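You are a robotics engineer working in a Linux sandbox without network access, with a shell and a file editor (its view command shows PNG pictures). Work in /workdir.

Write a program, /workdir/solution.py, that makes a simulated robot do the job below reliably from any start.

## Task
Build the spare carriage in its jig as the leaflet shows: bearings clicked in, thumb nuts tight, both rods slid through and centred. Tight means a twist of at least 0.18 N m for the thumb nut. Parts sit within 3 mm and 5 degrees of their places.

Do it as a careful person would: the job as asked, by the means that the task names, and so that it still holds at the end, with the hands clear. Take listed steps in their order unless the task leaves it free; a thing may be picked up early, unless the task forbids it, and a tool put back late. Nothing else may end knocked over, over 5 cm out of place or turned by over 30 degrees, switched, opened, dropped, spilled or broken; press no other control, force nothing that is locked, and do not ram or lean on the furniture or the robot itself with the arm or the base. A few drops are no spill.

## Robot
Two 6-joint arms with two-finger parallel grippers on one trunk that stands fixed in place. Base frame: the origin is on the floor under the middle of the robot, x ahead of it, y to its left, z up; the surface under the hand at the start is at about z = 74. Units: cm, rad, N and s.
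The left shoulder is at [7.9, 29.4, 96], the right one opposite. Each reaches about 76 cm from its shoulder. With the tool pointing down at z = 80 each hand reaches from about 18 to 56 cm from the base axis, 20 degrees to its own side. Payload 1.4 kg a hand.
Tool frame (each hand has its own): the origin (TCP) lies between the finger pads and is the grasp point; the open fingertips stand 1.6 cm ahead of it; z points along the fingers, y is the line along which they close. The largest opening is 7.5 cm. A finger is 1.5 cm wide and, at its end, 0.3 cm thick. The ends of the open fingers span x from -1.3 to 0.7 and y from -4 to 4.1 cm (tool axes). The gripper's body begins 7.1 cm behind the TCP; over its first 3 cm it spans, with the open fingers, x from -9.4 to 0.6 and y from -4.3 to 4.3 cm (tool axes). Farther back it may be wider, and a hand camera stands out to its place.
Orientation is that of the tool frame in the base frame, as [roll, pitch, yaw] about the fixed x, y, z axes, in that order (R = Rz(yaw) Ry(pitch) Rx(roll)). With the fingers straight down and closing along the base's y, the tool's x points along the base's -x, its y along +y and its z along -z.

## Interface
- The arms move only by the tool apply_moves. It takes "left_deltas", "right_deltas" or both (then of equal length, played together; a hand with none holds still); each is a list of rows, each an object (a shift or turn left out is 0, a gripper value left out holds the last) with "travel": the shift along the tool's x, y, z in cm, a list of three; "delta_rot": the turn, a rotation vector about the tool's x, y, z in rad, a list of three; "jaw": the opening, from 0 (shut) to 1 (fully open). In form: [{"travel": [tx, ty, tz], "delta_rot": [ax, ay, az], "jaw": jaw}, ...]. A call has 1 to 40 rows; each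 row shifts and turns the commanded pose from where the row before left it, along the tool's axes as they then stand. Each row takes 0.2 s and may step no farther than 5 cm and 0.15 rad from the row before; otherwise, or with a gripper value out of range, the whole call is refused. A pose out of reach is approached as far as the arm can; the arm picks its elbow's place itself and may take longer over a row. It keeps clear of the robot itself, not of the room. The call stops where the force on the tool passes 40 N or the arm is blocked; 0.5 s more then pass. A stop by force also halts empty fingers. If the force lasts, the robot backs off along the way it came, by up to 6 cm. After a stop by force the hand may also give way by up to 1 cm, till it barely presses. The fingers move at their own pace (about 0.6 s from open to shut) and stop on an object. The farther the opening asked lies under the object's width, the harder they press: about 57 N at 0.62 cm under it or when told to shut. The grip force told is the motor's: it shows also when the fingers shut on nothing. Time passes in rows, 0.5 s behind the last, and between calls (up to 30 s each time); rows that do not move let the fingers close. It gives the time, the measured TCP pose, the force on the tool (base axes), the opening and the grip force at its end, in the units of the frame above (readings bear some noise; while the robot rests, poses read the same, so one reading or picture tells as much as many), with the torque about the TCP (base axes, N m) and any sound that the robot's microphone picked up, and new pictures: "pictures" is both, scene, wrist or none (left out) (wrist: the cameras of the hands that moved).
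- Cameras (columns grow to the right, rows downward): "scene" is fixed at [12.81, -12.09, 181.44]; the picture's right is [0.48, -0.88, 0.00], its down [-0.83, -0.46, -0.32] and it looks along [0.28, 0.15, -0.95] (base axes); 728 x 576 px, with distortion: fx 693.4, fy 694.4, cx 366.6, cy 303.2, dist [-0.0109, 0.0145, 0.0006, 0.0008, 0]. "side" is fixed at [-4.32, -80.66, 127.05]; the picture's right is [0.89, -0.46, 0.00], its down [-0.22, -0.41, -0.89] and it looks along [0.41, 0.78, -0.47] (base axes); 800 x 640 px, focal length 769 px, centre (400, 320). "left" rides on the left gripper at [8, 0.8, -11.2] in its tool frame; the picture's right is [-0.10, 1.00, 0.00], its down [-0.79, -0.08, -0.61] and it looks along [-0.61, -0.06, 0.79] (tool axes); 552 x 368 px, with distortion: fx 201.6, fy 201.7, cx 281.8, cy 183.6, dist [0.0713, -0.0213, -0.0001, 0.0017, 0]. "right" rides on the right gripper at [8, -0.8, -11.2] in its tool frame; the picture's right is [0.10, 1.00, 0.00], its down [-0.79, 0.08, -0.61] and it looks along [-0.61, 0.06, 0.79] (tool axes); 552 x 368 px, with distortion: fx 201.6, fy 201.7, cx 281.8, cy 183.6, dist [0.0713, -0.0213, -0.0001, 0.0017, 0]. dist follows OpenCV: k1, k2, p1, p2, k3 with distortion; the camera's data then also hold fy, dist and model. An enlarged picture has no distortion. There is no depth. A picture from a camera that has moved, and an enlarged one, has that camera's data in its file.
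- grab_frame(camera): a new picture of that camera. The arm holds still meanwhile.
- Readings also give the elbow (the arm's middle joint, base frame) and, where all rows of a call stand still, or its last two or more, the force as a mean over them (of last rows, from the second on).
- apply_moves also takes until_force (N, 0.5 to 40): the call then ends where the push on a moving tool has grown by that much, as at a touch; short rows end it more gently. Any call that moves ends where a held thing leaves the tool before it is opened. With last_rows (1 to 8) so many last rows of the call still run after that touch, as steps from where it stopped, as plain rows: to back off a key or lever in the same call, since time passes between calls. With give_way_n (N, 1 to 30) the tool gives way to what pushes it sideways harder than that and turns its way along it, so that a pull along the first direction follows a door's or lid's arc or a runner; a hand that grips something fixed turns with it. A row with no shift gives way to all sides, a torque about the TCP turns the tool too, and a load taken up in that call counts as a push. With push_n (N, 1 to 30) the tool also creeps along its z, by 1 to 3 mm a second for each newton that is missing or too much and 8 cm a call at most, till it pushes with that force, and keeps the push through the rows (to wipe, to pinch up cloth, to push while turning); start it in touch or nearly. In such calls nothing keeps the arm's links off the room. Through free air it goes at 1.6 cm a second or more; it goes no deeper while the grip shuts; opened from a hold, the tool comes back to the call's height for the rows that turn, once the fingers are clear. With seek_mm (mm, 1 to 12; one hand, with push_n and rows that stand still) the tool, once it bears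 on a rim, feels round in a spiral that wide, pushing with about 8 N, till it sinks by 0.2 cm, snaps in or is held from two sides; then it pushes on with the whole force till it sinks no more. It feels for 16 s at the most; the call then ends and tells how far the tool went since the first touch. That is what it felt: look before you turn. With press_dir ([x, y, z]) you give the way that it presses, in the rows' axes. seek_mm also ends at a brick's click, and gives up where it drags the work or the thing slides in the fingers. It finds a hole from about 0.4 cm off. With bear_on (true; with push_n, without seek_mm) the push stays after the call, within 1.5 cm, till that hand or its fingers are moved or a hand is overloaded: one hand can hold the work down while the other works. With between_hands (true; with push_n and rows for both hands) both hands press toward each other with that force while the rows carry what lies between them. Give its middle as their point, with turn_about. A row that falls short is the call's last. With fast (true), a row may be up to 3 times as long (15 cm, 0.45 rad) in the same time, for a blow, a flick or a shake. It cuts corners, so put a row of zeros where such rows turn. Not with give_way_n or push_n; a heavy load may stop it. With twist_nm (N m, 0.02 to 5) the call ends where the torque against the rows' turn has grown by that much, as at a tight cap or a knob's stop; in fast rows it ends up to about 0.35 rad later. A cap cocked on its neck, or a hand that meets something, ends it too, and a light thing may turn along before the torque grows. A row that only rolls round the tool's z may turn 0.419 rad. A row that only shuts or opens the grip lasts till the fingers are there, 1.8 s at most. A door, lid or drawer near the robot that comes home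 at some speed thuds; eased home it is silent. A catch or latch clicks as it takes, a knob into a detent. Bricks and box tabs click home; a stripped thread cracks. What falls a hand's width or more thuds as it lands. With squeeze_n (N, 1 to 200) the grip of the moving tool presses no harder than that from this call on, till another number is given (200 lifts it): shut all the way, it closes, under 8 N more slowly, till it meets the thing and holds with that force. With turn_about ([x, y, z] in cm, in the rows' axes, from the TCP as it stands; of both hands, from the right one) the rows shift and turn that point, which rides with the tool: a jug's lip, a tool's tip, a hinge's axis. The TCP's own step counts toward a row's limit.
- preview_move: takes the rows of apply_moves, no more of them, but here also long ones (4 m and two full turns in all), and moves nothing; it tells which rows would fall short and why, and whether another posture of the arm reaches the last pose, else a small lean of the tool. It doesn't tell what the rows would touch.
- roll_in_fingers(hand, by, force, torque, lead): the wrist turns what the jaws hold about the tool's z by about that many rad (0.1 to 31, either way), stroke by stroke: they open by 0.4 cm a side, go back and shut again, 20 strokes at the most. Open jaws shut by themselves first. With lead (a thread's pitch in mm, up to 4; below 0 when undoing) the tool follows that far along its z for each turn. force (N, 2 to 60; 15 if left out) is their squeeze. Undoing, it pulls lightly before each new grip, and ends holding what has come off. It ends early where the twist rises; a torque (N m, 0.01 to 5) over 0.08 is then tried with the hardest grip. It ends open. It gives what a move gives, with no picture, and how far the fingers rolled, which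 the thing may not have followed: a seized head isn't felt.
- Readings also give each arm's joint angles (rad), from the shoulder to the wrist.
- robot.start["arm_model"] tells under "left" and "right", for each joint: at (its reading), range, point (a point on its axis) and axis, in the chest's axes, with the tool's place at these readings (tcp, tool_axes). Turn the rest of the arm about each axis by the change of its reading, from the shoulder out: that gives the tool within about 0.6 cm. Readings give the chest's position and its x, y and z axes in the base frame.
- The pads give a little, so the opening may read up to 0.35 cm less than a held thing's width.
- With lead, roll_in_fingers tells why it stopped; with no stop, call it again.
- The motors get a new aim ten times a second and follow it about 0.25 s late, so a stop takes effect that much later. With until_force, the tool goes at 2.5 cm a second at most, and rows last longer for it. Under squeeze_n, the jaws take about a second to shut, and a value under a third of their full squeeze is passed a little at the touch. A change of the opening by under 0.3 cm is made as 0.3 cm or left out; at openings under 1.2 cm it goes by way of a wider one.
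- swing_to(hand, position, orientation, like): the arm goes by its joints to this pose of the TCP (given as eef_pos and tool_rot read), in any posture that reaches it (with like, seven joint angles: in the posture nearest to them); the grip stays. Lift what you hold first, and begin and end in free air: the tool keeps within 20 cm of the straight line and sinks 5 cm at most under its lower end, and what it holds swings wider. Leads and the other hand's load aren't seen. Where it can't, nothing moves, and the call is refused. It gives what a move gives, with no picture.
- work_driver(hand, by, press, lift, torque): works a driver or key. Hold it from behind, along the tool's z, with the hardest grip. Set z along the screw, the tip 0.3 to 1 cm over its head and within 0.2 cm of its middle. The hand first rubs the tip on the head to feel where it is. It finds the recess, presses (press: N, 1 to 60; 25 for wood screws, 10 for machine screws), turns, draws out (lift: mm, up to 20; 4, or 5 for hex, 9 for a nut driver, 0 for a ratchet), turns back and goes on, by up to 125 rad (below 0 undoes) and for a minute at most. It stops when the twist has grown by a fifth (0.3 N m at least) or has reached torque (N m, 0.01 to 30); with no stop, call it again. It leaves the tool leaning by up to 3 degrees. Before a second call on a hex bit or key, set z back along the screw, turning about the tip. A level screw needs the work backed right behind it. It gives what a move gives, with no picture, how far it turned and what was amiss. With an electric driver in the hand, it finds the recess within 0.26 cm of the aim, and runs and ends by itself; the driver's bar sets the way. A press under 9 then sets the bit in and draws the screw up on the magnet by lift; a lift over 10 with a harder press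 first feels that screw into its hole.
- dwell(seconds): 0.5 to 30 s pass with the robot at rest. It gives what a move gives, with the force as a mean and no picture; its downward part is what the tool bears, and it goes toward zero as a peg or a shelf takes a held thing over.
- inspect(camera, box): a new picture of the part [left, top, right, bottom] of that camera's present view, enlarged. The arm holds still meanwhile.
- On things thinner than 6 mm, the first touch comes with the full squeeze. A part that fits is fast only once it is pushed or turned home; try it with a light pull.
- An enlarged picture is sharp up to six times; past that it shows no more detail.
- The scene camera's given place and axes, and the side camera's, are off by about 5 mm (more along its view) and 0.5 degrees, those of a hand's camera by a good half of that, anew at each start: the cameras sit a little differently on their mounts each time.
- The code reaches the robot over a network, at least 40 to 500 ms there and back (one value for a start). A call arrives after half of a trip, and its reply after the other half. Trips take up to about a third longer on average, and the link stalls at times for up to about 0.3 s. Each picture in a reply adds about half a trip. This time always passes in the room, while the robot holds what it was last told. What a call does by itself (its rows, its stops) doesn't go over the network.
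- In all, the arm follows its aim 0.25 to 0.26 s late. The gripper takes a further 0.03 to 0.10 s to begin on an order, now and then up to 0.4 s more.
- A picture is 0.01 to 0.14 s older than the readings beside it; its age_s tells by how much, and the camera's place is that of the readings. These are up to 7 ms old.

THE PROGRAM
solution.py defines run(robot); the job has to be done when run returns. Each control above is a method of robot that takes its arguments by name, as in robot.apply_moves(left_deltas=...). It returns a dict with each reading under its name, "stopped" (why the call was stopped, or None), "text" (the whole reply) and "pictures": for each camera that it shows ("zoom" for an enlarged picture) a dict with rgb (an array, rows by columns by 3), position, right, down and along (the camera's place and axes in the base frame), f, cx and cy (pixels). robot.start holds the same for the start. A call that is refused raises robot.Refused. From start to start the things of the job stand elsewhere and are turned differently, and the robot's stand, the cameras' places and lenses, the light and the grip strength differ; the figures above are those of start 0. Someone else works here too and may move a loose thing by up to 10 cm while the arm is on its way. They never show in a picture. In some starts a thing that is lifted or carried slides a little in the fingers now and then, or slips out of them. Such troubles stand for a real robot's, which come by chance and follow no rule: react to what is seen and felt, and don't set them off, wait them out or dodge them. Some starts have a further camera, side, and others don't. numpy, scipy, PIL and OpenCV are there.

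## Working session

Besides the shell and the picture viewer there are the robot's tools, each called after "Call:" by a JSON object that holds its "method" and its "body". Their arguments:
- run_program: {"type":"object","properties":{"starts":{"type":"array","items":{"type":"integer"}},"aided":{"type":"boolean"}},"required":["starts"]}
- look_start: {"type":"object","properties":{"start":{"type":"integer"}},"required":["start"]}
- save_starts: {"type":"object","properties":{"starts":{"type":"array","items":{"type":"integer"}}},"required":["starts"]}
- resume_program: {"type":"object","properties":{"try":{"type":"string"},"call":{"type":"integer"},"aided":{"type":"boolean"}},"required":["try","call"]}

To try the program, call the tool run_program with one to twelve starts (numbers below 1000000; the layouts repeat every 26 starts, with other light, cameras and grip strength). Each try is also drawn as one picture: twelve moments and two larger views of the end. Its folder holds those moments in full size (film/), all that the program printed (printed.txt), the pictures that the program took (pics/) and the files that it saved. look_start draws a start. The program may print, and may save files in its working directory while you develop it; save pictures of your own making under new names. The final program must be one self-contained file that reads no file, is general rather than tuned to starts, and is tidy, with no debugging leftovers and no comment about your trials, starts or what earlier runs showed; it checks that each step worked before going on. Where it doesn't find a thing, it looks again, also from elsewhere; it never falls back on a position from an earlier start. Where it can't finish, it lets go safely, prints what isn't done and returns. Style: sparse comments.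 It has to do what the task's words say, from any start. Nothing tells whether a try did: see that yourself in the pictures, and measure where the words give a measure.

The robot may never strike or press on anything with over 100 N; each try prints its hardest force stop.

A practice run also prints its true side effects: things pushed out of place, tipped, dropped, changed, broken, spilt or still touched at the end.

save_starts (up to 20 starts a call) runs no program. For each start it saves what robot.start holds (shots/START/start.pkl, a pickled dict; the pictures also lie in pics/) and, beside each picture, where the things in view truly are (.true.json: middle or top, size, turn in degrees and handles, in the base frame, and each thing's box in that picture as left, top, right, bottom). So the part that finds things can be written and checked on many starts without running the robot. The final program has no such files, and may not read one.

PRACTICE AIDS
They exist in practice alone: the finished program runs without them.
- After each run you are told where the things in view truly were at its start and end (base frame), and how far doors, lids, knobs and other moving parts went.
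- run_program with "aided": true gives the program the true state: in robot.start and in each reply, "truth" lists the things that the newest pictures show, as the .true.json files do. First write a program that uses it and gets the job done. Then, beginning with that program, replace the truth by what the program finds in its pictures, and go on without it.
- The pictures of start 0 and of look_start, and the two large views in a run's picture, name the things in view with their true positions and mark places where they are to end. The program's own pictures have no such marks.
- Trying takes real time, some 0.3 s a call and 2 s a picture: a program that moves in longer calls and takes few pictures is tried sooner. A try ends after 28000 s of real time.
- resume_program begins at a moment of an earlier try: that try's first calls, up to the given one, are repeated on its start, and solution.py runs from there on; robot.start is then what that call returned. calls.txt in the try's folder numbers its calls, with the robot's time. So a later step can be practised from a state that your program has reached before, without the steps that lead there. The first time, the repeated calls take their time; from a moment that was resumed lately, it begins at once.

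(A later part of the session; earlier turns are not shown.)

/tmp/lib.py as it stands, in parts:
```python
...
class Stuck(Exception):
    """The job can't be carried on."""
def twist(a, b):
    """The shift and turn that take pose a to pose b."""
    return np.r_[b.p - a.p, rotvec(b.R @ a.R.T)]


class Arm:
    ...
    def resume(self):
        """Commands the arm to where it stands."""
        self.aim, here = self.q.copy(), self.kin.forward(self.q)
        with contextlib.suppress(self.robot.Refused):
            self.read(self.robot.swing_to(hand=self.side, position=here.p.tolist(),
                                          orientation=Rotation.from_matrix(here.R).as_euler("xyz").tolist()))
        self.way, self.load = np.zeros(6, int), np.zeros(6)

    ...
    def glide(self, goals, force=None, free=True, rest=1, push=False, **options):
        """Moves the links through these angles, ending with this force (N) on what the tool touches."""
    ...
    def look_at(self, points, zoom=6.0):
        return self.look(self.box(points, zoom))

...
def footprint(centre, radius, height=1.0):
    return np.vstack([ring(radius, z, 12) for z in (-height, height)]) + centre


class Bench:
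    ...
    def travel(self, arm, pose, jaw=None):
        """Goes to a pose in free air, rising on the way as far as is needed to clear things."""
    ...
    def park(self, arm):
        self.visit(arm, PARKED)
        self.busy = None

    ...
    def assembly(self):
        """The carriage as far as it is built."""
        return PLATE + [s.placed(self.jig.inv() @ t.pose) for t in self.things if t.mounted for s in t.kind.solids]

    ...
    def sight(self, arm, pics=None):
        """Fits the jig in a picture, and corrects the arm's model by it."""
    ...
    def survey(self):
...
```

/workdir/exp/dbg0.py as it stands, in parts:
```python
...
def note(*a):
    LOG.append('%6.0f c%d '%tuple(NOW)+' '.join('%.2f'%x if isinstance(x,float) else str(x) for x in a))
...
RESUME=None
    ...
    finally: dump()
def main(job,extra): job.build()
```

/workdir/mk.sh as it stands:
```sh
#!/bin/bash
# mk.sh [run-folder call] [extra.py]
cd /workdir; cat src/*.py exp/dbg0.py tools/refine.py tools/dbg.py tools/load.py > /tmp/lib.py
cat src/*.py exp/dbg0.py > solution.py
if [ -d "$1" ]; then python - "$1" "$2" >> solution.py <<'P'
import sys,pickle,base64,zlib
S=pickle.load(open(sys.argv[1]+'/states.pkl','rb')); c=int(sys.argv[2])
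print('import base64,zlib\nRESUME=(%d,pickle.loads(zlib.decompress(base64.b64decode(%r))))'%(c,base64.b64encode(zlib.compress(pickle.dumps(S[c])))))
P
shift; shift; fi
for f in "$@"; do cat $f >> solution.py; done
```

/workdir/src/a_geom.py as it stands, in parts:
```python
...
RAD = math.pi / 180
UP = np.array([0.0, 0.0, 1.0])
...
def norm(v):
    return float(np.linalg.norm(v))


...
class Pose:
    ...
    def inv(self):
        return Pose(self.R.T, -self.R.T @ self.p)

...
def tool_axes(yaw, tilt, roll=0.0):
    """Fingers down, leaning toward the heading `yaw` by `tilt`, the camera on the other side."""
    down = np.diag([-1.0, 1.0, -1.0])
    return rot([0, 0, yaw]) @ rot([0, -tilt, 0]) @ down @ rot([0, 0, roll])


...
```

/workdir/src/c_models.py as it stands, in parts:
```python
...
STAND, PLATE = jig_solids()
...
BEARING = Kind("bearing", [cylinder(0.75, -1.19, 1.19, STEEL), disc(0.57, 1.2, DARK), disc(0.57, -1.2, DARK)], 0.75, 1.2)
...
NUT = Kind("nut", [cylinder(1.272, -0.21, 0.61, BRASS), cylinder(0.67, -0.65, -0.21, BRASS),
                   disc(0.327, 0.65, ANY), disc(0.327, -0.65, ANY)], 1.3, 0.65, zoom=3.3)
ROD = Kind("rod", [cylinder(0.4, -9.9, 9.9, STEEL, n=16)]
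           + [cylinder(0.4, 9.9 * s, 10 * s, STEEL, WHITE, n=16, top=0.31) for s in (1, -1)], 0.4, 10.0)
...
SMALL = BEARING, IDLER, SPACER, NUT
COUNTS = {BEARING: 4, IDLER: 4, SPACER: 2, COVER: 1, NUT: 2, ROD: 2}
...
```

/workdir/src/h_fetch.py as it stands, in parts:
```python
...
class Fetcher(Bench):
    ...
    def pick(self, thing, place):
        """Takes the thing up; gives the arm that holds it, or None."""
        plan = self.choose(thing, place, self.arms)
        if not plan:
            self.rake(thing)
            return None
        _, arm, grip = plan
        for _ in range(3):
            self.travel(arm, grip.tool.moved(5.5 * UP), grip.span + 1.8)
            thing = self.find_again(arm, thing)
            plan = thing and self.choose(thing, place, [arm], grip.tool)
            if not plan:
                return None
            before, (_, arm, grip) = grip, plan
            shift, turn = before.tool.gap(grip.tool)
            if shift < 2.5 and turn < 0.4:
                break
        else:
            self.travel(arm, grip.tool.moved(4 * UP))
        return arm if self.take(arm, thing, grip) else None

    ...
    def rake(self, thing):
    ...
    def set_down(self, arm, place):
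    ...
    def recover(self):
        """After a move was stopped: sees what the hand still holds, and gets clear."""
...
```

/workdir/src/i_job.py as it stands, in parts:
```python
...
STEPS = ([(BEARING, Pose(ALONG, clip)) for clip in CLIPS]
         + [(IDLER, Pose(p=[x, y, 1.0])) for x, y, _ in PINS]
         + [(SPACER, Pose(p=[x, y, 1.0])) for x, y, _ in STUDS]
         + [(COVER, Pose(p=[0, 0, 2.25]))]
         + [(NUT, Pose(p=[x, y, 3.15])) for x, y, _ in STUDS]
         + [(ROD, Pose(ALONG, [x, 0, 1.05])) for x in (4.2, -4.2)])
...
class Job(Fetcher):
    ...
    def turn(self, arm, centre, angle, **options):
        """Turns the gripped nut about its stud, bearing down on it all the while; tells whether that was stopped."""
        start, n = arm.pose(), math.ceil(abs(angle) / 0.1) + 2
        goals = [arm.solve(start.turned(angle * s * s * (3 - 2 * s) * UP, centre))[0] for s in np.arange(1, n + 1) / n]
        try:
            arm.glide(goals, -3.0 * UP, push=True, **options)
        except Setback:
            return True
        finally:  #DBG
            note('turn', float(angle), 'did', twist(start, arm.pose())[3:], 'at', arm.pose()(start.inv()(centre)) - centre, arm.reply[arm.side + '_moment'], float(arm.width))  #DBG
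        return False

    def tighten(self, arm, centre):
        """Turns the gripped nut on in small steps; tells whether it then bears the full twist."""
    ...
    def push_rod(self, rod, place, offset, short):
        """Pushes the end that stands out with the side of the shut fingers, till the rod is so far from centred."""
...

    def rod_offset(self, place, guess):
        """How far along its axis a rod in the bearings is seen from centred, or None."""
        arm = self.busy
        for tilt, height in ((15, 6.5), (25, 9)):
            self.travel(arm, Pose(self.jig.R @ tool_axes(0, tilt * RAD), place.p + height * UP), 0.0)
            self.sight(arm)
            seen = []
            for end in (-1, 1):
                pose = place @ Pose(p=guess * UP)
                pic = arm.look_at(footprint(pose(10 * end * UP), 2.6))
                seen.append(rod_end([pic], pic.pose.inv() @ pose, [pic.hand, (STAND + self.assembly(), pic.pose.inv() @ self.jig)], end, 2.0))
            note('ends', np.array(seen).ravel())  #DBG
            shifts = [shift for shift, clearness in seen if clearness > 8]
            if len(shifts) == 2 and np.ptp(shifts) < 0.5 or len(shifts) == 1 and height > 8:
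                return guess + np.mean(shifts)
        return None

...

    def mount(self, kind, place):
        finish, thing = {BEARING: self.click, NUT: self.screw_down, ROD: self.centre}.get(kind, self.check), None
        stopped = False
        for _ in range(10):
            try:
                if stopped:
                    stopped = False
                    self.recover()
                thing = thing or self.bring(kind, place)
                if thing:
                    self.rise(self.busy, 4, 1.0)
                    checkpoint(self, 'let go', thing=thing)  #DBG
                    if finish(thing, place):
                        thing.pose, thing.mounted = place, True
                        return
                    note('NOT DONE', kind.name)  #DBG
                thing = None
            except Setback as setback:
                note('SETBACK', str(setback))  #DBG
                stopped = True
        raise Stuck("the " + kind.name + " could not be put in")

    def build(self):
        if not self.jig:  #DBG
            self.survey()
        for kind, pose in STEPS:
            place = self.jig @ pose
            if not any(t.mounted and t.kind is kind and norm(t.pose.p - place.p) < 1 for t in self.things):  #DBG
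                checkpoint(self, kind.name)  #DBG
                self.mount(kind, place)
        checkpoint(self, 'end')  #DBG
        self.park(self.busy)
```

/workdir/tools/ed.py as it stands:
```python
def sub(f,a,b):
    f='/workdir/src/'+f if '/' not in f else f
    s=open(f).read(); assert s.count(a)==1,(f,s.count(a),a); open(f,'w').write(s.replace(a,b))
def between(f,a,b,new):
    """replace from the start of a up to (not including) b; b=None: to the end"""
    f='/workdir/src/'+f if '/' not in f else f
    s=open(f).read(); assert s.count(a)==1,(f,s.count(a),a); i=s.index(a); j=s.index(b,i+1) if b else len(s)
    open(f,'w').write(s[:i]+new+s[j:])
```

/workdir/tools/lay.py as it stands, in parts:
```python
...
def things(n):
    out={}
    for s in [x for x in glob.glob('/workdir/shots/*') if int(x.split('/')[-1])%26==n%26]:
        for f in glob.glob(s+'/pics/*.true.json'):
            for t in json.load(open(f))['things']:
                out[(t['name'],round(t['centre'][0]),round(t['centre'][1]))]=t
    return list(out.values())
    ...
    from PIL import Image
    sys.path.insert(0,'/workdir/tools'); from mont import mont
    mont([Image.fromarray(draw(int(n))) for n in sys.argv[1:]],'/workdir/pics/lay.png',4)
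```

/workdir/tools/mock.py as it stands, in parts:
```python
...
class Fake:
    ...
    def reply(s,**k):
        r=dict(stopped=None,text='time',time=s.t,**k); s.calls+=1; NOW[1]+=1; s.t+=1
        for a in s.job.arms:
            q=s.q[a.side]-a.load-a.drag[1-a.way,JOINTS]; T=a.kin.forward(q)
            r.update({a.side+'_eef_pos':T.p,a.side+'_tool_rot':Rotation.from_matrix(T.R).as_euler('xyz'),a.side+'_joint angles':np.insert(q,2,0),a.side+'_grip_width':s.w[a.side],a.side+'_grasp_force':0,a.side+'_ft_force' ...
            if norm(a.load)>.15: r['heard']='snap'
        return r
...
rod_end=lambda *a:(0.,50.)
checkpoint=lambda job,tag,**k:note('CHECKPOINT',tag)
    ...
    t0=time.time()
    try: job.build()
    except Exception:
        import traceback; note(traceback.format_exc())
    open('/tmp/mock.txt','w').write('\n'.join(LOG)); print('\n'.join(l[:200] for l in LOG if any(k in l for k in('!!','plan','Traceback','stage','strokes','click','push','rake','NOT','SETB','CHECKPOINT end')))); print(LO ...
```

```bash
cd /workdir && cat > /tmp/e3.py <<'E'
import sys; sys.path.insert(0,'/workdir/tools')
from ed import *
between('i_job.py','    def rod_offset(','    def mount(','''    def rod_offset(self, place):
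        """How far along its axis a rod in the bearings is seen from centred, or None."""
        arm, guess, span = self.busy, 0.0, 2.0
        for tilt, height in ((15, 6.5), (25, 9), (10, 10), (20, 7.5), (5, 8)):
            self.travel(arm, Pose(self.jig.R @ tool_axes(0, tilt * RAD), place.p + height * UP), 0.0)
            self.sight(arm)
            pose, seen = place @ Pose(p=guess * UP), []
            for end in (-1, 1):
                pic = arm.look_at(footprint(pose(10 * end * UP), span + 0.6))
                others = [pic.hand, (STAND + self.assembly(), pic.pose.inv() @ self.jig)]
                seen.append(rod_end([pic], pic.pose.inv() @ pose, others, end, span))
            note('ends', guess, np.array(seen).ravel())  #DBG
            shifts = [shift for shift, clearness in seen if clearness > 8 and abs(shift) < span - 0.1]
            if len(shifts) == 2 and np.ptp(shifts) < 0.5 or len(shifts) == 1 and tilt != 15:
                return guess + np.mean(shifts)
            guess += 3 * (int(seen[1][0] > span - 0.1) - int(seen[0][0] < 0.1 - span))
        return None

    def centre(self, rod, place):
        """Pushes a rod through its bearings till both ends stand out alike."""
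        offset, short = (rod.pose.p - place.p) @ place.R[:, 2], 0.0
        for _ in range(5):
            before = offset
            self.push_rod(rod, place, offset, short)
            offset = self.rod_offset(place)
            if offset is None:
                self.things.remove(rod)
                return False
            rod.pose = place @ Pose(p=offset * UP)
            if abs(offset) < 0.16:
                break
            short -= 0.6 * np.clip(offset * np.sign(before), -0.4, 0.4)
        if abs(offset) > 0.3:
            raise Stuck("a rod could not be centred")
        return True

''')
sub('i_job.py','''        try:
            arm.glide(goals, -3.0 * UP, push=True, **options)
        except Setback:
            return True
        finally:  #DBG
            note('turn', float(angle), 'did', twist(start, arm.pose())[3:], 'at', arm.pose()(start.inv()(centre)) - centre, arm.reply[arm.side + '_moment'], float(arm.width))  #DBG
        return False
''','''        stopped = True
        with contextlib.suppress(Setback):
            arm.glide(goals, -3.0 * UP, push=True, **options)
            stopped = False
        note('turn', float(angle), stopped, 'did', twist(start, arm.pose())[3:], 'at', arm.pose()(start.inv()(centre)) - centre, arm.reply[arm.side + '_moment'], float(arm.width))  #DBG
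        return stopped
''')
between('i_job.py','    def build(',None,'''    def build(self):
        self.survey()
        for kind, pose in STEPS:
            self.mount(kind, self.jig @ pose)
        self.park(self.busy)

    def give_up(self):
        """Sets down what a hand holds, and takes the hands away."""
        if self.busy:
            self.recover()
            if self.busy.held:
                self.set_down(self.busy, self.jig)
            self.park(self.busy)


def run(robot):
    job = Job(robot)
    try:
        job.build()
    except (Stuck, Setback, robot.Refused) as trouble:
        lacking = ", ".join(f"{job.lacking(kind)} x {kind.name}" for kind in COUNTS if job.lacking(kind))
        print(f"Stopped: {trouble}. Not in place: {lacking or 'nothing'}.")
        with contextlib.suppress(Stuck, Setback, robot.Refused):
            job.give_up()
''')
sub('h_fetch.py','''        if not plan:
            self.rake(thing)
            return None
''','''        if not plan:
            if thing.kind in SMALL:
                self.rake(thing)
            return None
''')
sub('/workdir/exp/dbg0.py','def main(job,extra): job.build()','''def main(job,extra):
    if not job.jig: job.survey()
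    if RESUME:
        job.busy and job.busy.resume()
    for kind,pose in STEPS:
        place=job.jig@pose
        if not any(t.mounted and t.kind is kind and norm(t.pose.p-place.p)<1 for t in job.things):
            if 'thing' in extra:
                th=extra.pop('thing')
                if {BEARING: job.click, NUT: job.screw_down, ROD: job.centre}.get(kind, job.check)(th,place): th.pose,th.mounted=place,True; continue
            checkpoint(job,kind.name); job.mount(kind,place)
    checkpoint(job,'end'); job.park(job.busy); print('done at %.0f s'%NOW[0])''')
sub('/workdir/exp/dbg0.py','''        note(traceback.format_exc())
''','''        note(traceback.format_exc()); print(traceback.format_exc().strip().split('\\n')[-1],'at %.0f s'%NOW[0])
''')
sub('/workdir/tools/mock.py','try: job.build()','try: main(job,{})')
E
python /tmp/e3.py && ./mk.sh && python tools/mock.py 015_start1116 | tail -3 | cut -c1-150
```

```text
   824 c491 CHECKPOINT end
   824 c491 travel right [ 26. -48.  98.] rise 0 least 3.06
calls 343 pics 149 t 830.6000000000323 cpu 28.13281273841858
```

Call:
{"method": "run_program", "body": {"starts": [2002,2012]}}

```text
start 2002: the program ran to its end; ended at 2423 s after 1453 calls; force stops 0; side effects: none; picture: runs/017_start2002/film.png
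truly, at the start (base frame, cm): belt idler middle [59.3, 20.2, 74.7], turned -139.0 degrees; belt idler middle [37.8, 21.5, 74.7], turned -111.0 degrees; belt idler middle [56.9, 30.8, 74.7], turned -175.0 degrees; belt idler middle [27.3, 9.9, 74.7], turned -167.0 degrees; spacer middle [62.5, 12.4, 75.0], turned 130.0 degrees; spacer middle [58.0, -12.4, 75.0], turned -106.0 degrees; guide rod middle [35.5, -33.2, 76.0], turned -74.0 degrees; guide rod middle [39.8, -32.0, 76.0], turned -74.0 degrees; cover plate middle [36.6, 0.0, 75.6], turned -102.0 degrees; linear bearing middle [41.6, 30.7, 74.7], turned 147.0 degrees; linear bearing middle [29.8, -4.2, 74.7], turned -97.0 degrees; linear bearing middle [35.4, -14.5, 74.7], turned 53.0 degrees; linear bearing middle [43.7, 1.2, 74.7], turned 151.0 degrees; thumb nut middle [30.2, 26.4, 74.6], turned 30.0 degrees; thumb nut middle [66.7, 19.2, 74.6], turned -27.0 degrees; plate rest middle [36.6, 0.0, 74.7], turned -102.0 degrees
truly, at the end (base frame, cm): belt idler middle [49.6, -11.7, 77.3], turned -168.0 degrees; belt idler middle [46.9, -8.3, 77.3], turned -133.0 degrees; belt idler middle [47.0, -11.7, 77.3], turned 162.0 degrees; belt idler middle [49.5, -8.3, 77.3], turned 74.0 degrees; spacer middle [48.3, -14.8, 77.3], turned 113.0 degrees; spacer middle [48.2, -5.2, 77.3], turned -95.0 degrees; guide rod middle [60.0, -20.7, 74.4], turned 85.0 degrees; guide rod middle [53.0, -16.8, 76.8], turned 102.0 degrees; cover plate middle [48.3, -10.0, 78.5], turned -90.0 degrees; linear bearing middle [44.1, -13.7, 77.4], turned 91.0 degrees; linear bearing middle [44.0, -6.5, 77.4], turned -89.0 degrees; linear bearing middle [51.8, -10.6, 78.4], turned 101.0 degrees; linear bearing middle [52.4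, -6.3, 77.4], turned 91.0 degrees; thumb nut middle [48.1, -5.2, 79.4], turned 25.0 degrees; thumb nut middle [48.3, -14.8, 79.4], turned -103.0 degrees; rod rest middle [37.7, -32.6, 75.0], turned -74.0 degrees
<run_path>.Stuck: no rod could be fetched at 2422 s

start 2012: the program ran to its end; ended at 2474 s after 1470 calls; force stops 12, the hardest at 40 N; side effects: none; picture: runs/017_start2012/film.png
truly, at the start (base frame, cm): belt idler middle [48.8, 21.0, 74.7], turned 176.0 degrees; belt idler middle [50.0, 37.1, 74.7], turned 92.0 degrees; belt idler middle [79.0, 31.5, 74.7], turned -163.0 degrees; belt idler middle [45.0, -5.6, 74.7], turned 63.0 degrees; spacer middle [42.0, 6.5, 75.0], turned -45.0 degrees; spacer middle [70.0, 13.9, 75.0], turned 104.0 degrees; guide rod middle [46.7, -22.7, 76.0], turned -83.0 degrees; guide rod middle [51.0, -22.2, 76.0], turned -83.0 degrees; cover plate middle [41.9, 22.9, 75.6], turned -96.0 degrees; linear bearing middle [49.4, 28.5, 74.7], turned 52.0 degrees; linear bearing middle [72.2, 27.2, 74.7], turned -49.0 degrees; linear bearing middle [56.2, 23.2, 75.8], turned -26.0 degrees; linear bearing middle [40.8, -3.8, 74.7], turned 150.0 degrees; thumb nut middle [46.0, 36.0, 74.6], turned 84.0 degrees; thumb nut middle [44.8, 11.0, 74.6], turned -129.0 degrees; rod rest middle [48.8, -22.5, 75.0], turned -83.0 degrees
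truly, at the end (base frame, cm): belt idler middle [58.3, 6.9, 77.7], turned 155.0 degrees; belt idler middle [55.7, 6.8, 77.8], turned 77.0 degrees; belt idler middle [55.8, 3.4, 77.7], turned -159.0 degrees; belt idler middle [58.4, 3.5, 77.6], turned 72.0 degrees; spacer middle [57.2, 0.4, 77.5], turned -20.0 degrees; spacer middle [56.9, 10.0, 77.8], turned 107.0 degrees; guide rod middle [46.6, -22.7, 76.0], turned -83.0 degrees; guide rod middle [62.0, -6.5, 76.1], turned -85.0 degrees; cover plate middle [57.0, 5.2, 78.9], turned 92.0 degrees; linear bearing middle [52.7, 8.6, 78.0], turned 92.0 degrees; linear bearing middle [61.1, 8.9, 77.8], turned -88.0 degrees; linear bearing middle [53.0, 1.5, 77.8], turned -89.0 degrees; linear bearing middle [61.3, 1.6, 77.6], turned 94.0 degrees; thumb nut middle [57.0, 9.9, 80.0], turned -40.0 degrees; thumb nut middle [57.3, 0.3, 79.6], turned -147.0 degrees; rod rest middle [48.8, -22.5, 75.0], turned -83.0 degrees
<run_path>.Stuck: the rod could not be put in at 2473 s
```

```bash
cd /workdir; ls runs | tail -5; wc -l src/*.py; tail -80 runs/017_start2002/log.txt
```

```text
015_start1109
015_start1116
016_start1092
017_start2002
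017_start2012
   163 src/a_geom.py
   295 src/b_vision.py
   104 src/c_models.py
   272 src/d_arm.py
   341 src/e_find.py
   163 src/f_plan.py
   351 src/g_bench.py
   314 src/h_fetch.py
   369 src/i_job.py
  2372 total
  2230 c1335 ends 0.00 [-0.8   1.05 -2.    3.3 ]
  2230 c1335 travel right [ 52.23 -10.74  87.35] rise 0 least 4.68
  2234 c1337 sight right doubt 0.03 sup 0.74 798 [-0.03  0.15  0.03  0.51  0.34 -0.1 ]
  2234 c1339 ends 0.00 [ 0.56  1.07 -1.96  2.88]
  2234 c1339 travel right [ 52.23 -10.74  84.85] rise 0 least 4.03
  2238 c1341 sight right doubt 0.02 sup 0.80 512 [-0.01  0.03 -0.03  0.46  0.1   0.05]
  2238 c1343 ends 0.00 [-0.48  1.41 -2.    3.88]
  2238 c1343 travel right [ 52.23 -10.74  85.35] rise 0 least 3.68
  2241 c1345 sight right doubt 0.03 sup 0.74 1062 [-0.02  0.08  0.04  0.33  0.66 -0.01]
  2241 c1347 ends 0.00 [ 0.08  0.65 -2.    2.68]
  2241 c1347 NOT DONE rod
  2241 c1347 plan rod [ 38.88 -33.18  76.  ] [-0.26  0.97  0.  ] right margin 1.00 merit 2.75 z [ 0.15 -0.55 -0.82] y [0.97 0.26 0.  ]
  2241 c1347 travel right [ 38.23 -30.78  82.16] rise 0 least 2.33
  2247 c1350 refit rod [0.25 0.35 0.35 0.35 0.15 0.34] 647 own 0.11 206 [ 0.57  0.05 -0.11 -0.4  -0.13  0.16]
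  2247 c1350 plan rod [ 34.62 -34.32  76.  ] [-0.26  0.97  0.  ] right margin 1.00 merit 2.75 z [ 0.15 -0.55 -0.82] y [0.97 0.26 0.  ]
  2247 c1350 travel right [ 33.98 -31.92  82.16] rise 0 least 3.84
  2250 c1353 refit rod [0.2  0.45 0.32 0.45 0.45 0.45] 424 own 0.10 199 [ 0.57 -0.03 -0.05 -0.59 -0.34  0.15]
  2250 c1353 travel right [ 26. -48.  98.] rise 0 least 4.64
  2255 c1355 travel left [ 30.  35. 100.] rise 0 least 9.00
  2259 c1358 travel left [ 30.  12. 100.] rise 0 least 9.00
  2262 c1361 travel left [ 52.  22. 102.] rise 0 least 9.00
  2266 c1364 travel left [26. 48. 98.] rise 0 least 9.00
  2271 c1366 travel right [ 30. -35. 100.] rise 0 least 9.00
  2275 c1369 travel right [ 30. -12. 100.] rise 0 least 9.00
  2278 c1372 travel right [ 52. -22. 101.] rise 0 least 9.00
  2282 c1375 large rod 0.63 [ 59.75 -23.75  74.4 ] [ 0.  0. -1.]
  2282 c1375 travel right [ 26. -48.  98.] rise 0 least 9.00
  2292 c1377 travel left [ 30.  35. 100.] rise 0 least 9.00
  2296 c1380 travel left [ 30.  12. 100.] rise 0 least 9.00
  2299 c1383 travel left [ 52.  22. 102.] rise 0 least 9.00
  2303 c1386 travel left [26. 48. 98.] rise 0 least 9.00
  2308 c1388 travel right [ 30. -35. 100.] rise 0 least 9.00
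  2312 c1391 travel right [ 30. -12. 100.] rise 0 least 9.00
  2316 c1394 travel right [ 52. -22. 101.] rise 0 least 9.00
  2319 c1397 large rod 0.65 [ 59.5  -25.25  74.4 ] [ 0.  0. -1.]
  2319 c1397 travel right [ 26. -48.  98.] rise 0 least 9.00
  2330 c1399 travel left [ 30.  35. 100.] rise 0 least 9.00
  2333 c1402 travel left [ 30.  12. 100.] rise 0 least 9.00
  2337 c1405 travel left [ 52.  22. 102.] rise 0 least 9.00
  2341 c1408 travel left [26. 48. 98.] rise 0 least 9.00
  2346 c1410 travel right [ 30. -35. 100.] rise 0 least 9.00
  2349 c1413 travel right [ 30. -12. 100.] rise 0 least 9.00
  2353 c1416 travel right [ 52. -22. 101.] rise 0 least 9.00
  2357 c1419 large rod 0.65 [ 59.5 -25.5  74.4] [ 0.  0. -1.]
  2357 c1419 part bearing [ 53.6  -17.93  76.7 ] [0.08 0.99 0.13] 1.19
  2357 c1419 travel right [ 26. -48.  98.] rise 0 least 9.00
  2366 c1421 travel left [ 40.  42. 100.] rise 0 least 9.00
  2370 c1424 travel left [42.  4. 98.] rise 0 least 9.00
  2375 c1427 travel left [24. 24. 97.] rise 0 least 9.00
  2379 c1430 travel left [ 55.  36. 102.] rise 0 least 9.00
  2383 c1433 travel left [26. 48. 98.] rise 0 least 9.00
  2388 c1435 travel right [ 40. -42. 100.] rise 0 least 9.00
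  2391 c1438 travel right [42. -4. 98.] rise 0 least 9.00
  2396 c1441 travel right [ 24. -24.  97.] rise 0 least 9.00
  2400 c1444 travel right [ 55. -36. 102.] rise 0 least 9.00
  2405 c1447 large rod 0.59 [ 59.5  -25.25  74.4 ] [ 0.  0. -1.]
  2405 c1447 part bearing [ 53.6  -17.93  76.7 ] [0.08 0.99 0.13] 1.19
  2405 c1447 plan rod [ 39.13 -33.18  76.  ] [-0.26  0.97  0.  ] right margin 1.00 merit 2.75 z [ 0.15 -0.55 -0.82] y [0.97 0.26 0.  ]
  2405 c1447 travel right [ 38.48 -30.78  82.16] rise 0 least 3.84
  2419 c1450 refit rod [0.34 0.34 0.38 0.33 0.15 0.33] 590 own 0.11 189 [ 0.43 -0.22 -0.11 -0.14  0.02  0.25]
  2419 c1450 plan rod [ 34.87 -34.32  76.  ] [-0.26  0.97  0.  ] right margin 1.00 merit 2.75 z [ 0.15 -0.55 -0.82] y [0.97 0.26 0.  ]
  2419 c1450 travel right [ 34.23 -31.92  82.16] rise 0 least 3.65
  2422 c1453 refit rod [0.46 0.48 0.47 0.51 0.46 0.15] 415 own 0.12 192 [ 0.39 -0.3  -0.08  0.01 -0.2   0.35]
  2422 c1453 Traceback (most recent call last):
  File "solution.py", line 2437, in run
    main(job,extra)
    ~~~~^^^^^^^^^^^
  File "solution.py", line 2451, in main
    checkpoint(job,kind.name); job.mount(kind,place)
                               ~~~~~~~~~^^^^^^^^^^^^
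  File "solution.py", line 2335, in mount
    thing = thing or self.bring(kind, place)
                     ~~~~~~~~~~^^^^^^^^^^^^^
  File "solution.py", line 2137, in bring
    arm, seat = self.fetch(kind, place)
                ~~~~~~~~~~^^^^^^^^^^^^^
  File "solution.py", line 1984, in fetch
    raise Stuck("no " + kind.name + " could be " + ("fetched" if things else "found"))
<run_path>.Stuck: no rod could be fetched
```

```bash
cd /workdir; cat src/i_job.py
```

```text
# ---------------------------------------------------------------- building

# The leaflet's steps, in the carriage's axes.
STEPS = ([(BEARING, Pose(ALONG, clip)) for clip in CLIPS]
         + [(IDLER, Pose(p=[x, y, 1.0])) for x, y, _ in PINS]
         + [(SPACER, Pose(p=[x, y, 1.0])) for x, y, _ in STUDS]
         + [(COVER, Pose(p=[0, 0, 2.25]))]
         + [(NUT, Pose(p=[x, y, 3.15])) for x, y, _ in STUDS]
         + [(ROD, Pose(ALONG, [x, 0, 1.05])) for x in (4.2, -4.2)])
TIGHT = 0.38         # N m as read: the twist asked for, the wrist's friction and a margin


class Job(Fetcher):
    def aligned(self, arm, seat):
        """The tool's pose with the held thing at its seat, turned no more than that needs."""
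        held = arm.pose() @ arm.hold
        if arm.held.kind is not COVER:
            axis = held.R[:, 2]
            seat = Pose(rot(swing(axis, seat.R[:, 2] * np.sign(axis @ seat.R[:, 2]))) @ held.R, seat.p)
        return seat @ arm.hold.inv()

    def register(self, arm, guide):
        """Measures the held thing and the carriage from where the hand stands; guide: the points that matter."""
        kind, held = arm.held.kind, (arm.pose() @ arm.hold)(arm.held.kind.points * 1.15)
        close = arm.look_at(guide if kind is ROD else np.vstack([held, guide]), kind.zoom)
        wide = arm.look_at(self.jig(footprint(0 * UP, 7.5)))
        self.measure_held(arm, [close, arm.look_at(held)] if kind is ROD else [close])
        pose = arm.camera().inv() @ self.jig
        fit = Fit([wide, close], self.assembly(), pose, stiffness(0.25, 0.006), self.occluders(arm, close) + [(STAND, pose)],
                  reaches=(9, 5, 2.5))
        note('register', fit.support, fit.count, (arm.camera() @ fit.pose)(self.jig.inv()(guide.mean(0))) - guide.mean(0), twist(self.jig, arm.camera() @ fit.pose)[3:] * 57); snap('reg', fit, [wide, close])  #DBG
        if fit.support > 0.55:
            arm.anchor(self.jig, fit.pose)

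    def line_up(self, arm, seat):
        """Brings the held thing just above its guide; gives the tool's pose with the thing seated."""
        entry = ENTRY[arm.held.kind]
        for _ in range(3):
            self.register(arm, footprint(seat.p + (entry - 1) * UP, 1.2, 0.6))
            tool = self.aligned(arm, seat)
            miss = arm.miss(tool.moved((entry + 0.9) * UP), arm.hold.p)
            note('line up', miss)  #DBG
            arm.move(tool.moved((entry + 0.5) * UP), 0.5)
            if norm(miss[:2]) < 0.35:
                break
        return tool

    def hover(self, arm, seat):
        entry = ENTRY[arm.held.kind]
        self.travel(arm, seat.moved((3.5 + max(entry, 1.6)) * UP) @ arm.hold.inv())
        self.sight(arm)
        self.measure_held(arm)
        arm.move(self.aligned(arm, seat).moved((entry + 0.9) * UP), 1.0)

    def lay_in(self, arm, seat):
        """Lowers a bearing onto its clip; where it stands on the clip's end, tries anew."""
        self.hover(arm, seat)
        for other in self.arms:
            other.heard = ""
        for _ in range(3):
            tool = self.line_up(arm, seat)
            arm.settle(tool.moved(0.9 * UP), arm.hold.p, 0.08)
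            arm.move(tool.moved(0.45 * UP), 0.3, free=False)
            arm.settle(tool.moved(0.45 * UP), arm.hold.p, 0.12, 2)
            arm.move(tool, 0.3, free=False)
            miss = arm.miss(tool, arm.hold.p)
            note('on clip', miss)  #DBG
            if miss[2] > -0.45 and norm(miss[:2]) < 0.25:
                break
            arm.move(tool.moved(1.4 * UP), 0.5, free=False)
        else:
            arm.move(tool, 0.3, free=False)
        return True

    def slip_on(self, arm, seat):
        """Lowers a bored thing over its pin or studs; where it stands on their tips, tries a little aside."""
        self.hover(arm, seat)
        kind, entry = arm.held.kind, ENTRY[arm.held.kind]
        out = unit(arm.camera().R[:, 2] * (1, 1, 0))
        for ahead, aside in ((0, 0), (0, 0), (0.13, 0), (-0.13, 0), (0, 0.12), (0, -0.12), (0.26, 0), (-0.26, 0)):
            tool = self.line_up(arm, seat).moved(ahead * out + aside * cross(UP, out))
            foot = arm.hold.p - arm.pose().R[2] * kind.half
            arm.settle(tool.moved((entry + 0.3) * UP), foot, 0.05)
            note('lined', arm.miss(tool.moved((entry + 0.3) * UP), foot))  #DBG
            arm.move(tool.moved((entry - 0.8) * UP), 0.25, free=False)
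            note('entering', (ahead, aside), arm.miss(tool.moved(entry * UP), foot))  #DBG
            if arm.miss(tool.moved(entry * UP), foot)[2] > 0.33:
                if kind is NUT:
                    self.turn(arm, seat.p, -0.9)
                    arm.press(0 * UP, 2)
                else:
                    arm.move(Pose(arm.pose().R, vec(*arm.pose().p[:2], tool.p[2] + 0.1)), 0.5, free=False)
                    note('down', arm.miss(tool, foot))  #DBG
                return True
            arm.move(tool.moved((entry + 0.9) * UP), 0.5, free=False)
        return False

    def thread(self, arm, seat):
        """Slides the held rod through the first bearing and into the second."""
        axis = seat.R[:, 2]
        mouth, at = seat.p - 4.8 * axis, lambda depth: self.aligned(arm, seat).moved((depth - ENTRY[ROD]) * axis)
        self.travel(arm, seat.moved(-(ENTRY[ROD] + 3) * axis + 5 * UP) @ arm.hold.inv())
        self.sight(arm)
        self.measure_held(arm)
        arm.move(arm.reachable(at(-3)), 1.0)
        arm.move(at(-1.2), 0.6)
        self.register(arm, footprint(mouth - 0.5 * axis, 1.6))
        for up, aside in ((0, 0), (0, 0), (0.15, 0), (-0.15, 0), (0.3, 0), (-0.3, 0), (0, 0.13), (0, -0.13), (0.45, 0), (-0.45, 0)):
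            arm.settle(at(-0.8), arm.hold(10 * UP), 0.1, 3)
            self.register(arm, footprint(mouth - 0.5 * axis, 1.6))
            tip, shift = arm.hold(10 * UP), up * UP + aside * cross(axis, UP)
            note('line up', arm.miss(at(-0.8), tip), twist(arm.pose(), at(-0.8))[3:] * 57)  #DBG
            arm.settle(at(-0.45).moved(shift), tip, 0.05)
            note('lined', arm.miss(at(-0.45).moved(shift), tip))  #DBG
            arm.move(at(1.3).moved(shift), 0.3, free=False)
            note('entering', (up, aside), arm.miss(at(1.3), tip))  #DBG
            if arm.miss(at(1.3), tip) @ axis < 0.6:
                break
            arm.move(at(-1.3), 0.5, free=False)
        else:
            arm.move(arm.reachable(at(-3)), 0.6)
            self.rise(arm, 4, 1.0)
            return False
        for depth in (4, 6.5, ENTRY[ROD] - ROD_SHORT):
            with contextlib.suppress(Setback):
                arm.move(at(depth).moved(shift), 0.5, free=False)
            note('sliding', depth, arm.miss(at(depth), tip), np.round(arm.aim - arm.q, 3).tolist())  #DBG
        return True

    def bring(self, kind, place):
        """Fetches a thing, puts it on its guide and lets go; gives it, or None if it didn't go on."""
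        arm, seat = self.fetch(kind, place)
        checkpoint(self, 'held', arm=arm.side, seat=seat)  #DBG
        if not {BEARING: self.lay_in, ROD: self.thread}.get(kind, self.slip_on)(arm, seat):
            self.set_down(arm, place)
            return None
        return self.let_go(arm)

    def check(self, thing, place):
        """Looks whether a thing has slid down to its seat; one that is seen to hang counts as loose."""
        seen = self.seen_at(self.busy, thing.kind, place, (0, 0.5, 1.0))
        if seen and seen.p[2] > place.p[2] + 0.4:
            self.sight(self.busy)
            seen = self.seen_at(self.busy, thing.kind, place, (0, 0.5, 1.0))
        thing.pose = seen or place
        return thing.pose.p[2] < place.p[2] + 0.4

    def click(self, thing, place):
        """Presses a bearing home with the shut fingertips, till it snaps."""
        room, point, choices = self.room(thing), vec(0.3, 0, 2.27), []
        for arm, yaw, tilt in itertools.product(self.arms, (0, -15, 15, -30, 30), TILTS[TILTS > 0]):
            R = self.jig.R @ tool_axes(yaw * RAD, tilt)
            tool = Pose(R, place.p - R @ point)
            ease = room.ease(arm, tool, (0.0,), lift=2.5)
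            if ease is not None:
                far = norm(place.p - arm.kin.base)
                choices.append((ease - 0.5 * tilt - 0.01 * abs(yaw) - 0.5 * (arm is not self.busy) - 0.2 * max(0, far - 54), arm, tool))
        snapped = lambda: any("snap" in a.heard for a in self.arms)
        for _ in range(2):
            seen = self.seen_at(self.busy, BEARING, place, (0, 0.4))
            thing.pose = seen or place
            if snapped() or not choices or seen and (abs(seen.R[2, 2]) > 0.075 or norm((seen.p - place.p)[:2]) > 0.4):
                break
            _, arm, tool = best(choices)
            note('click', arm.side, math.degrees(math.acos(-tool.R[2, 2])), float(norm(place.p - arm.kin.base)))  #DBG
            self.travel(arm, tool.moved(3.5 * UP), 0.0)
            self.sight(arm)
            arm.move(tool.moved(0.8 * UP))
            arm.settle(tool.moved(0.7 * UP), point, 0.1, 3)
            arm.move(tool.moved(0.1 * UP), 0.3, free=False)
            with contextlib.suppress(Setback):
                for force in (6, 14, 16, 18, 20, 22, 24, 26):
                    arm.press(force * arm.easiest(-UP, 12 * RAD), 3)
                    note('press', force, arm.heard, arm.miss(tool, point), arm.reply[arm.side + '_ft_force'])  #DBG
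                    if snapped():
                        break
            arm.press(0 * UP, 3)
            self.rise(arm, 4)
            if snapped():
                break
        return snapped()

    def turning(self, room, arm, centres):
        """The tilt and the range of headings that give the longest clockwise stroke on a nut."""
        out = centres[0] - arm.kin.base
        headings, choices = math.atan2(out[1], out[0]) + np.arange(100, -101, -10) * RAD, []
        for tilt in np.arange(0, 46, 5) * RAD:
            free = [all(room.ease(arm, nut_grip(c, heading, tilt), (3.6,), 0.25, 2, 0.4) is not None for c in centres)
                    for heading in headings]
            runs, n = ndimage.label(free)
            for k in range(n):
                span = headings[runs == k + 1]
                choices.append((span[0] - span[-1] - 1.5 * tilt, arm, tilt, span[0], span[-1]))
        return best(choices)

    def turn(self, arm, centre, angle, **options):
        """Turns the gripped nut about its stud, bearing down on it all the while; tells whether that was stopped."""
        start, n = arm.pose(), math.ceil(abs(angle) / 0.1) + 2
        goals = [arm.solve(start.turned(angle * s * s * (3 - 2 * s) * UP, centre))[0] for s in np.arange(1, n + 1) / n]
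        stopped = True
        with contextlib.suppress(Setback):
            arm.glide(goals, -3.0 * UP, push=True, **options)
            stopped = False
        note('turn', float(angle), stopped, 'did', twist(start, arm.pose())[3:], 'at', arm.pose()(start.inv()(centre)) - centre, arm.reply[arm.side + '_moment'], float(arm.width))  #DBG
        return stopped

    def tighten(self, arm, centre):
        """Turns the gripped nut on in small steps; tells whether it then bears the full twist."""
        start, twists = arm.pose(), []
        for step in range(1, 15):
            with contextlib.suppress(Setback):
                arm.glide([arm.solve(start.turned(-0.04 * step * UP, centre))[0]], -2.0 * UP, push=True)
            twists.append(arm.reply[arm.side + "_moment"][2])
            if np.sum(np.array(twists) > TIGHT) == 3:
                break
        note('tighten', np.array(twists))  #DBG
        return np.sum(np.array(twists) > TIGHT) >= 2

    def screw_down(self, nut, place):
        """Runs a nut down its stud, stroke by stroke, and tightens it."""
        room = self.room(nut, *self.loose(CARRIAGE))
        plans = [self.turning(room, a, [place.p, place.p + 0.6 * UP]) for a in self.arms]
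        if not any(plans):
            raise Stuck("the nut can't be turned")
        _, arm, tilt, first, last = best([(p[0] + 0.4 * (p[1] is self.busy), *p[1:]) for p in plans if p])
        note('strokes', arm.side, math.degrees(tilt), math.degrees(first), math.degrees(last))  #DBG
        height, near = min(nut.pose.p[2] - place.p[2], 0.7), False
        self.travel(arm, nut_grip(place.p, first, tilt).moved(4.5 * UP), 3.8)
        self.sight(arm)
        arm.move(nut_grip(place.p, first, tilt).moved(2 * UP))
        for _ in range(math.ceil(75 / (first - last))):
            seen = self.seen_at(arm, NUT, place, (height, height + 0.3, height - 0.3))
            height = np.clip(seen.p[2] - place.p[2] if seen else height - 0.02 * (first - last), 0, 1.2)
            nut.pose = place.moved(height * UP)
            tool = nut_grip(nut.pose.p, first, tilt)
            if arm.pose().gap(tool)[0] > 0.6:
                arm.move(tool, 0.5)
            arm.settle(tool, TIP, 0.15, 2)
            arm.shut(45)
            note('regrip', arm.miss(tool, TIP), float(arm.width))  #DBG
            gone = arm.width < 2
            tight = not gone and near and self.tighten(arm, nut.pose.p)
            heading = lambda: (first + last) / 2 + twist(nut_grip(nut.pose.p, (first + last) / 2, tilt), arm.pose())[5]
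            if not gone and not tight:
                near = self.turn(arm, nut.pose.p, last - heading(), twist_nm=0.25) or height < 0.25
            arm.press(0 * UP, 2)
            arm.open(3.8)
            if gone or tight:
                self.rise(arm, 4, 1.0)
                return tight
            now = heading()
            arm.glide([arm.solve(nut_grip(nut.pose.p, now + (first - now) * s * s * (3 - 2 * s), tilt))[0]
                       for s in np.linspace(0, 1, math.ceil(abs(first - now) / 0.12) + 2)])
        raise Stuck("a nut does not get tight")

    def push_rod(self, rod, place, offset, short):
        """Pushes the end that stands out with the side of the shut fingers, till the rod is so far from centred."""
        way, point = -np.sign(offset) * place.R[:, 2], vec(-0.1, 0, 0.8)
        room, choices, start = self.room(rod), [], abs(offset) + 1.4
        for arm, tilt in itertools.product(self.arms, TILTS[TILTS >= 0]):
            R = self.jig.R @ tool_axes(0, tilt)
            tool = Pose(R, place.p - (10.42 + short) * way - R @ point)
            eases = [room.ease(arm, tool.moved(-back * way), (0.0,), lift=2.5, margin=0.3) for back in (0, start / 2, start)]
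            if None not in eases:
                choices.append((min(eases) + 0.5 * (arm is self.busy), arm, tool))
        if not choices:
            raise Stuck("a rod's end can't be reached")
        _, arm, tool = best(choices)
        note('push', arm.side, math.degrees(math.acos(-tool.R[2, 2])), float(offset), float(short))  #DBG
        self.travel(arm, tool.moved(3 * UP - start * way), 0.0)
        self.sight(arm)
        arm.move(tool.moved(-start * way), 0.6)
        arm.settle(tool.moved(-start * way), point, 0.15, 2)
        arm.move(tool.moved(-1.0 * way), 0.4)
        self.sight(arm)
        for _ in range(14):
            rest = arm.miss(tool, point) @ way
            note('  creep', arm.miss(tool, point))  #DBG
            if rest < 0.06:
                break
            arm.move(tool.moved(-max(0.0, 0.55 * rest - 0.06) * way), 0.3)
        arm.look_at(footprint(tool(point), 2))  #DBG
        arm.move(tool.moved(-1.2 * way), 0.5, free=False)
        self.rise(arm, 4)

    def rod_offset(self, place):
        """How far along its axis a rod in the bearings is seen from centred, or None."""
        arm, guess, span = self.busy, 0.0, 2.0
        for tilt, height in ((15, 6.5), (25, 9), (10, 10), (20, 7.5), (5, 8)):
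            self.travel(arm, Pose(self.jig.R @ tool_axes(0, tilt * RAD), place.p + height * UP), 0.0)
            self.sight(arm)
            pose, seen = place @ Pose(p=guess * UP), []
            for end in (-1, 1):
                pic = arm.look_at(footprint(pose(10 * end * UP), span + 0.6))
                others = [pic.hand, (STAND + self.assembly(), pic.pose.inv() @ self.jig)]
                seen.append(rod_end([pic], pic.pose.inv() @ pose, others, end, span))
            note('ends', guess, np.array(seen).ravel())  #DBG
            shifts = [shift for shift, clearness in seen if clearness > 8 and abs(shift) < span - 0.1]
            if len(shifts) == 2 and np.ptp(shifts) < 0.5 or len(shifts) == 1 and tilt != 15:
                return guess + np.mean(shifts)
            guess += 3 * (int(seen[1][0] > span - 0.1) - int(seen[0][0] < 0.1 - span))
        return None

    def centre(self, rod, place):
        """Pushes a rod through its bearings till both ends stand out alike."""
        offset, short = (rod.pose.p - place.p) @ place.R[:, 2], 0.0
        for _ in range(5):
            before = offset
            self.push_rod(rod, place, offset, short)
            offset = self.rod_offset(place)
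            if offset is None:
                self.things.remove(rod)
                return False
            rod.pose = place @ Pose(p=offset * UP)
            if abs(offset) < 0.16:
                break
            short -= 0.6 * np.clip(offset * np.sign(before), -0.4, 0.4)
        if abs(offset) > 0.3:
            raise Stuck("a rod could not be centred")
        return True

    def mount(self, kind, place):
        finish, thing = {BEARING: self.click, NUT: self.screw_down, ROD: self.centre}.get(kind, self.check), None
        stopped = False
        for _ in range(10):
            try:
                if stopped:
                    stopped = False
                    self.recover()
                thing = thing or self.bring(kind, place)
                if thing:
                    self.rise(self.busy, 4, 1.0)
                    checkpoint(self, 'let go', thing=thing)  #DBG
                    if finish(thing, place):
                        thing.pose, thing.mounted = place, True
                        return
                    note('NOT DONE', kind.name)  #DBG
                thing = None
            except Setback as setback:
                note('SETBACK', str(setback))  #DBG
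                stopped = True
        raise Stuck("the " + kind.name + " could not be put in")

    def build(self):
        self.survey()
        for kind, pose in STEPS:
            self.mount(kind, self.jig @ pose)
        self.park(self.busy)

    def give_up(self):
        """Sets down what a hand holds, and takes the hands away."""
        if self.busy:
            self.recover()
            if self.busy.held:
                self.set_down(self.busy, self.jig)
            self.park(self.busy)


def run(robot):
    job = Job(robot)
    try:
        job.build()
    except (Stuck, Setback, robot.Refused) as trouble:
        lacking = ", ".join(f"{job.lacking(kind)} x {kind.name}" for kind in COUNTS if job.lacking(kind))
        print(f"Stopped: {trouble}. Not in place: {lacking or 'nothing'}.")
        with contextlib.suppress(Stuck, Setback, robot.Refused):
            job.give_up()
```

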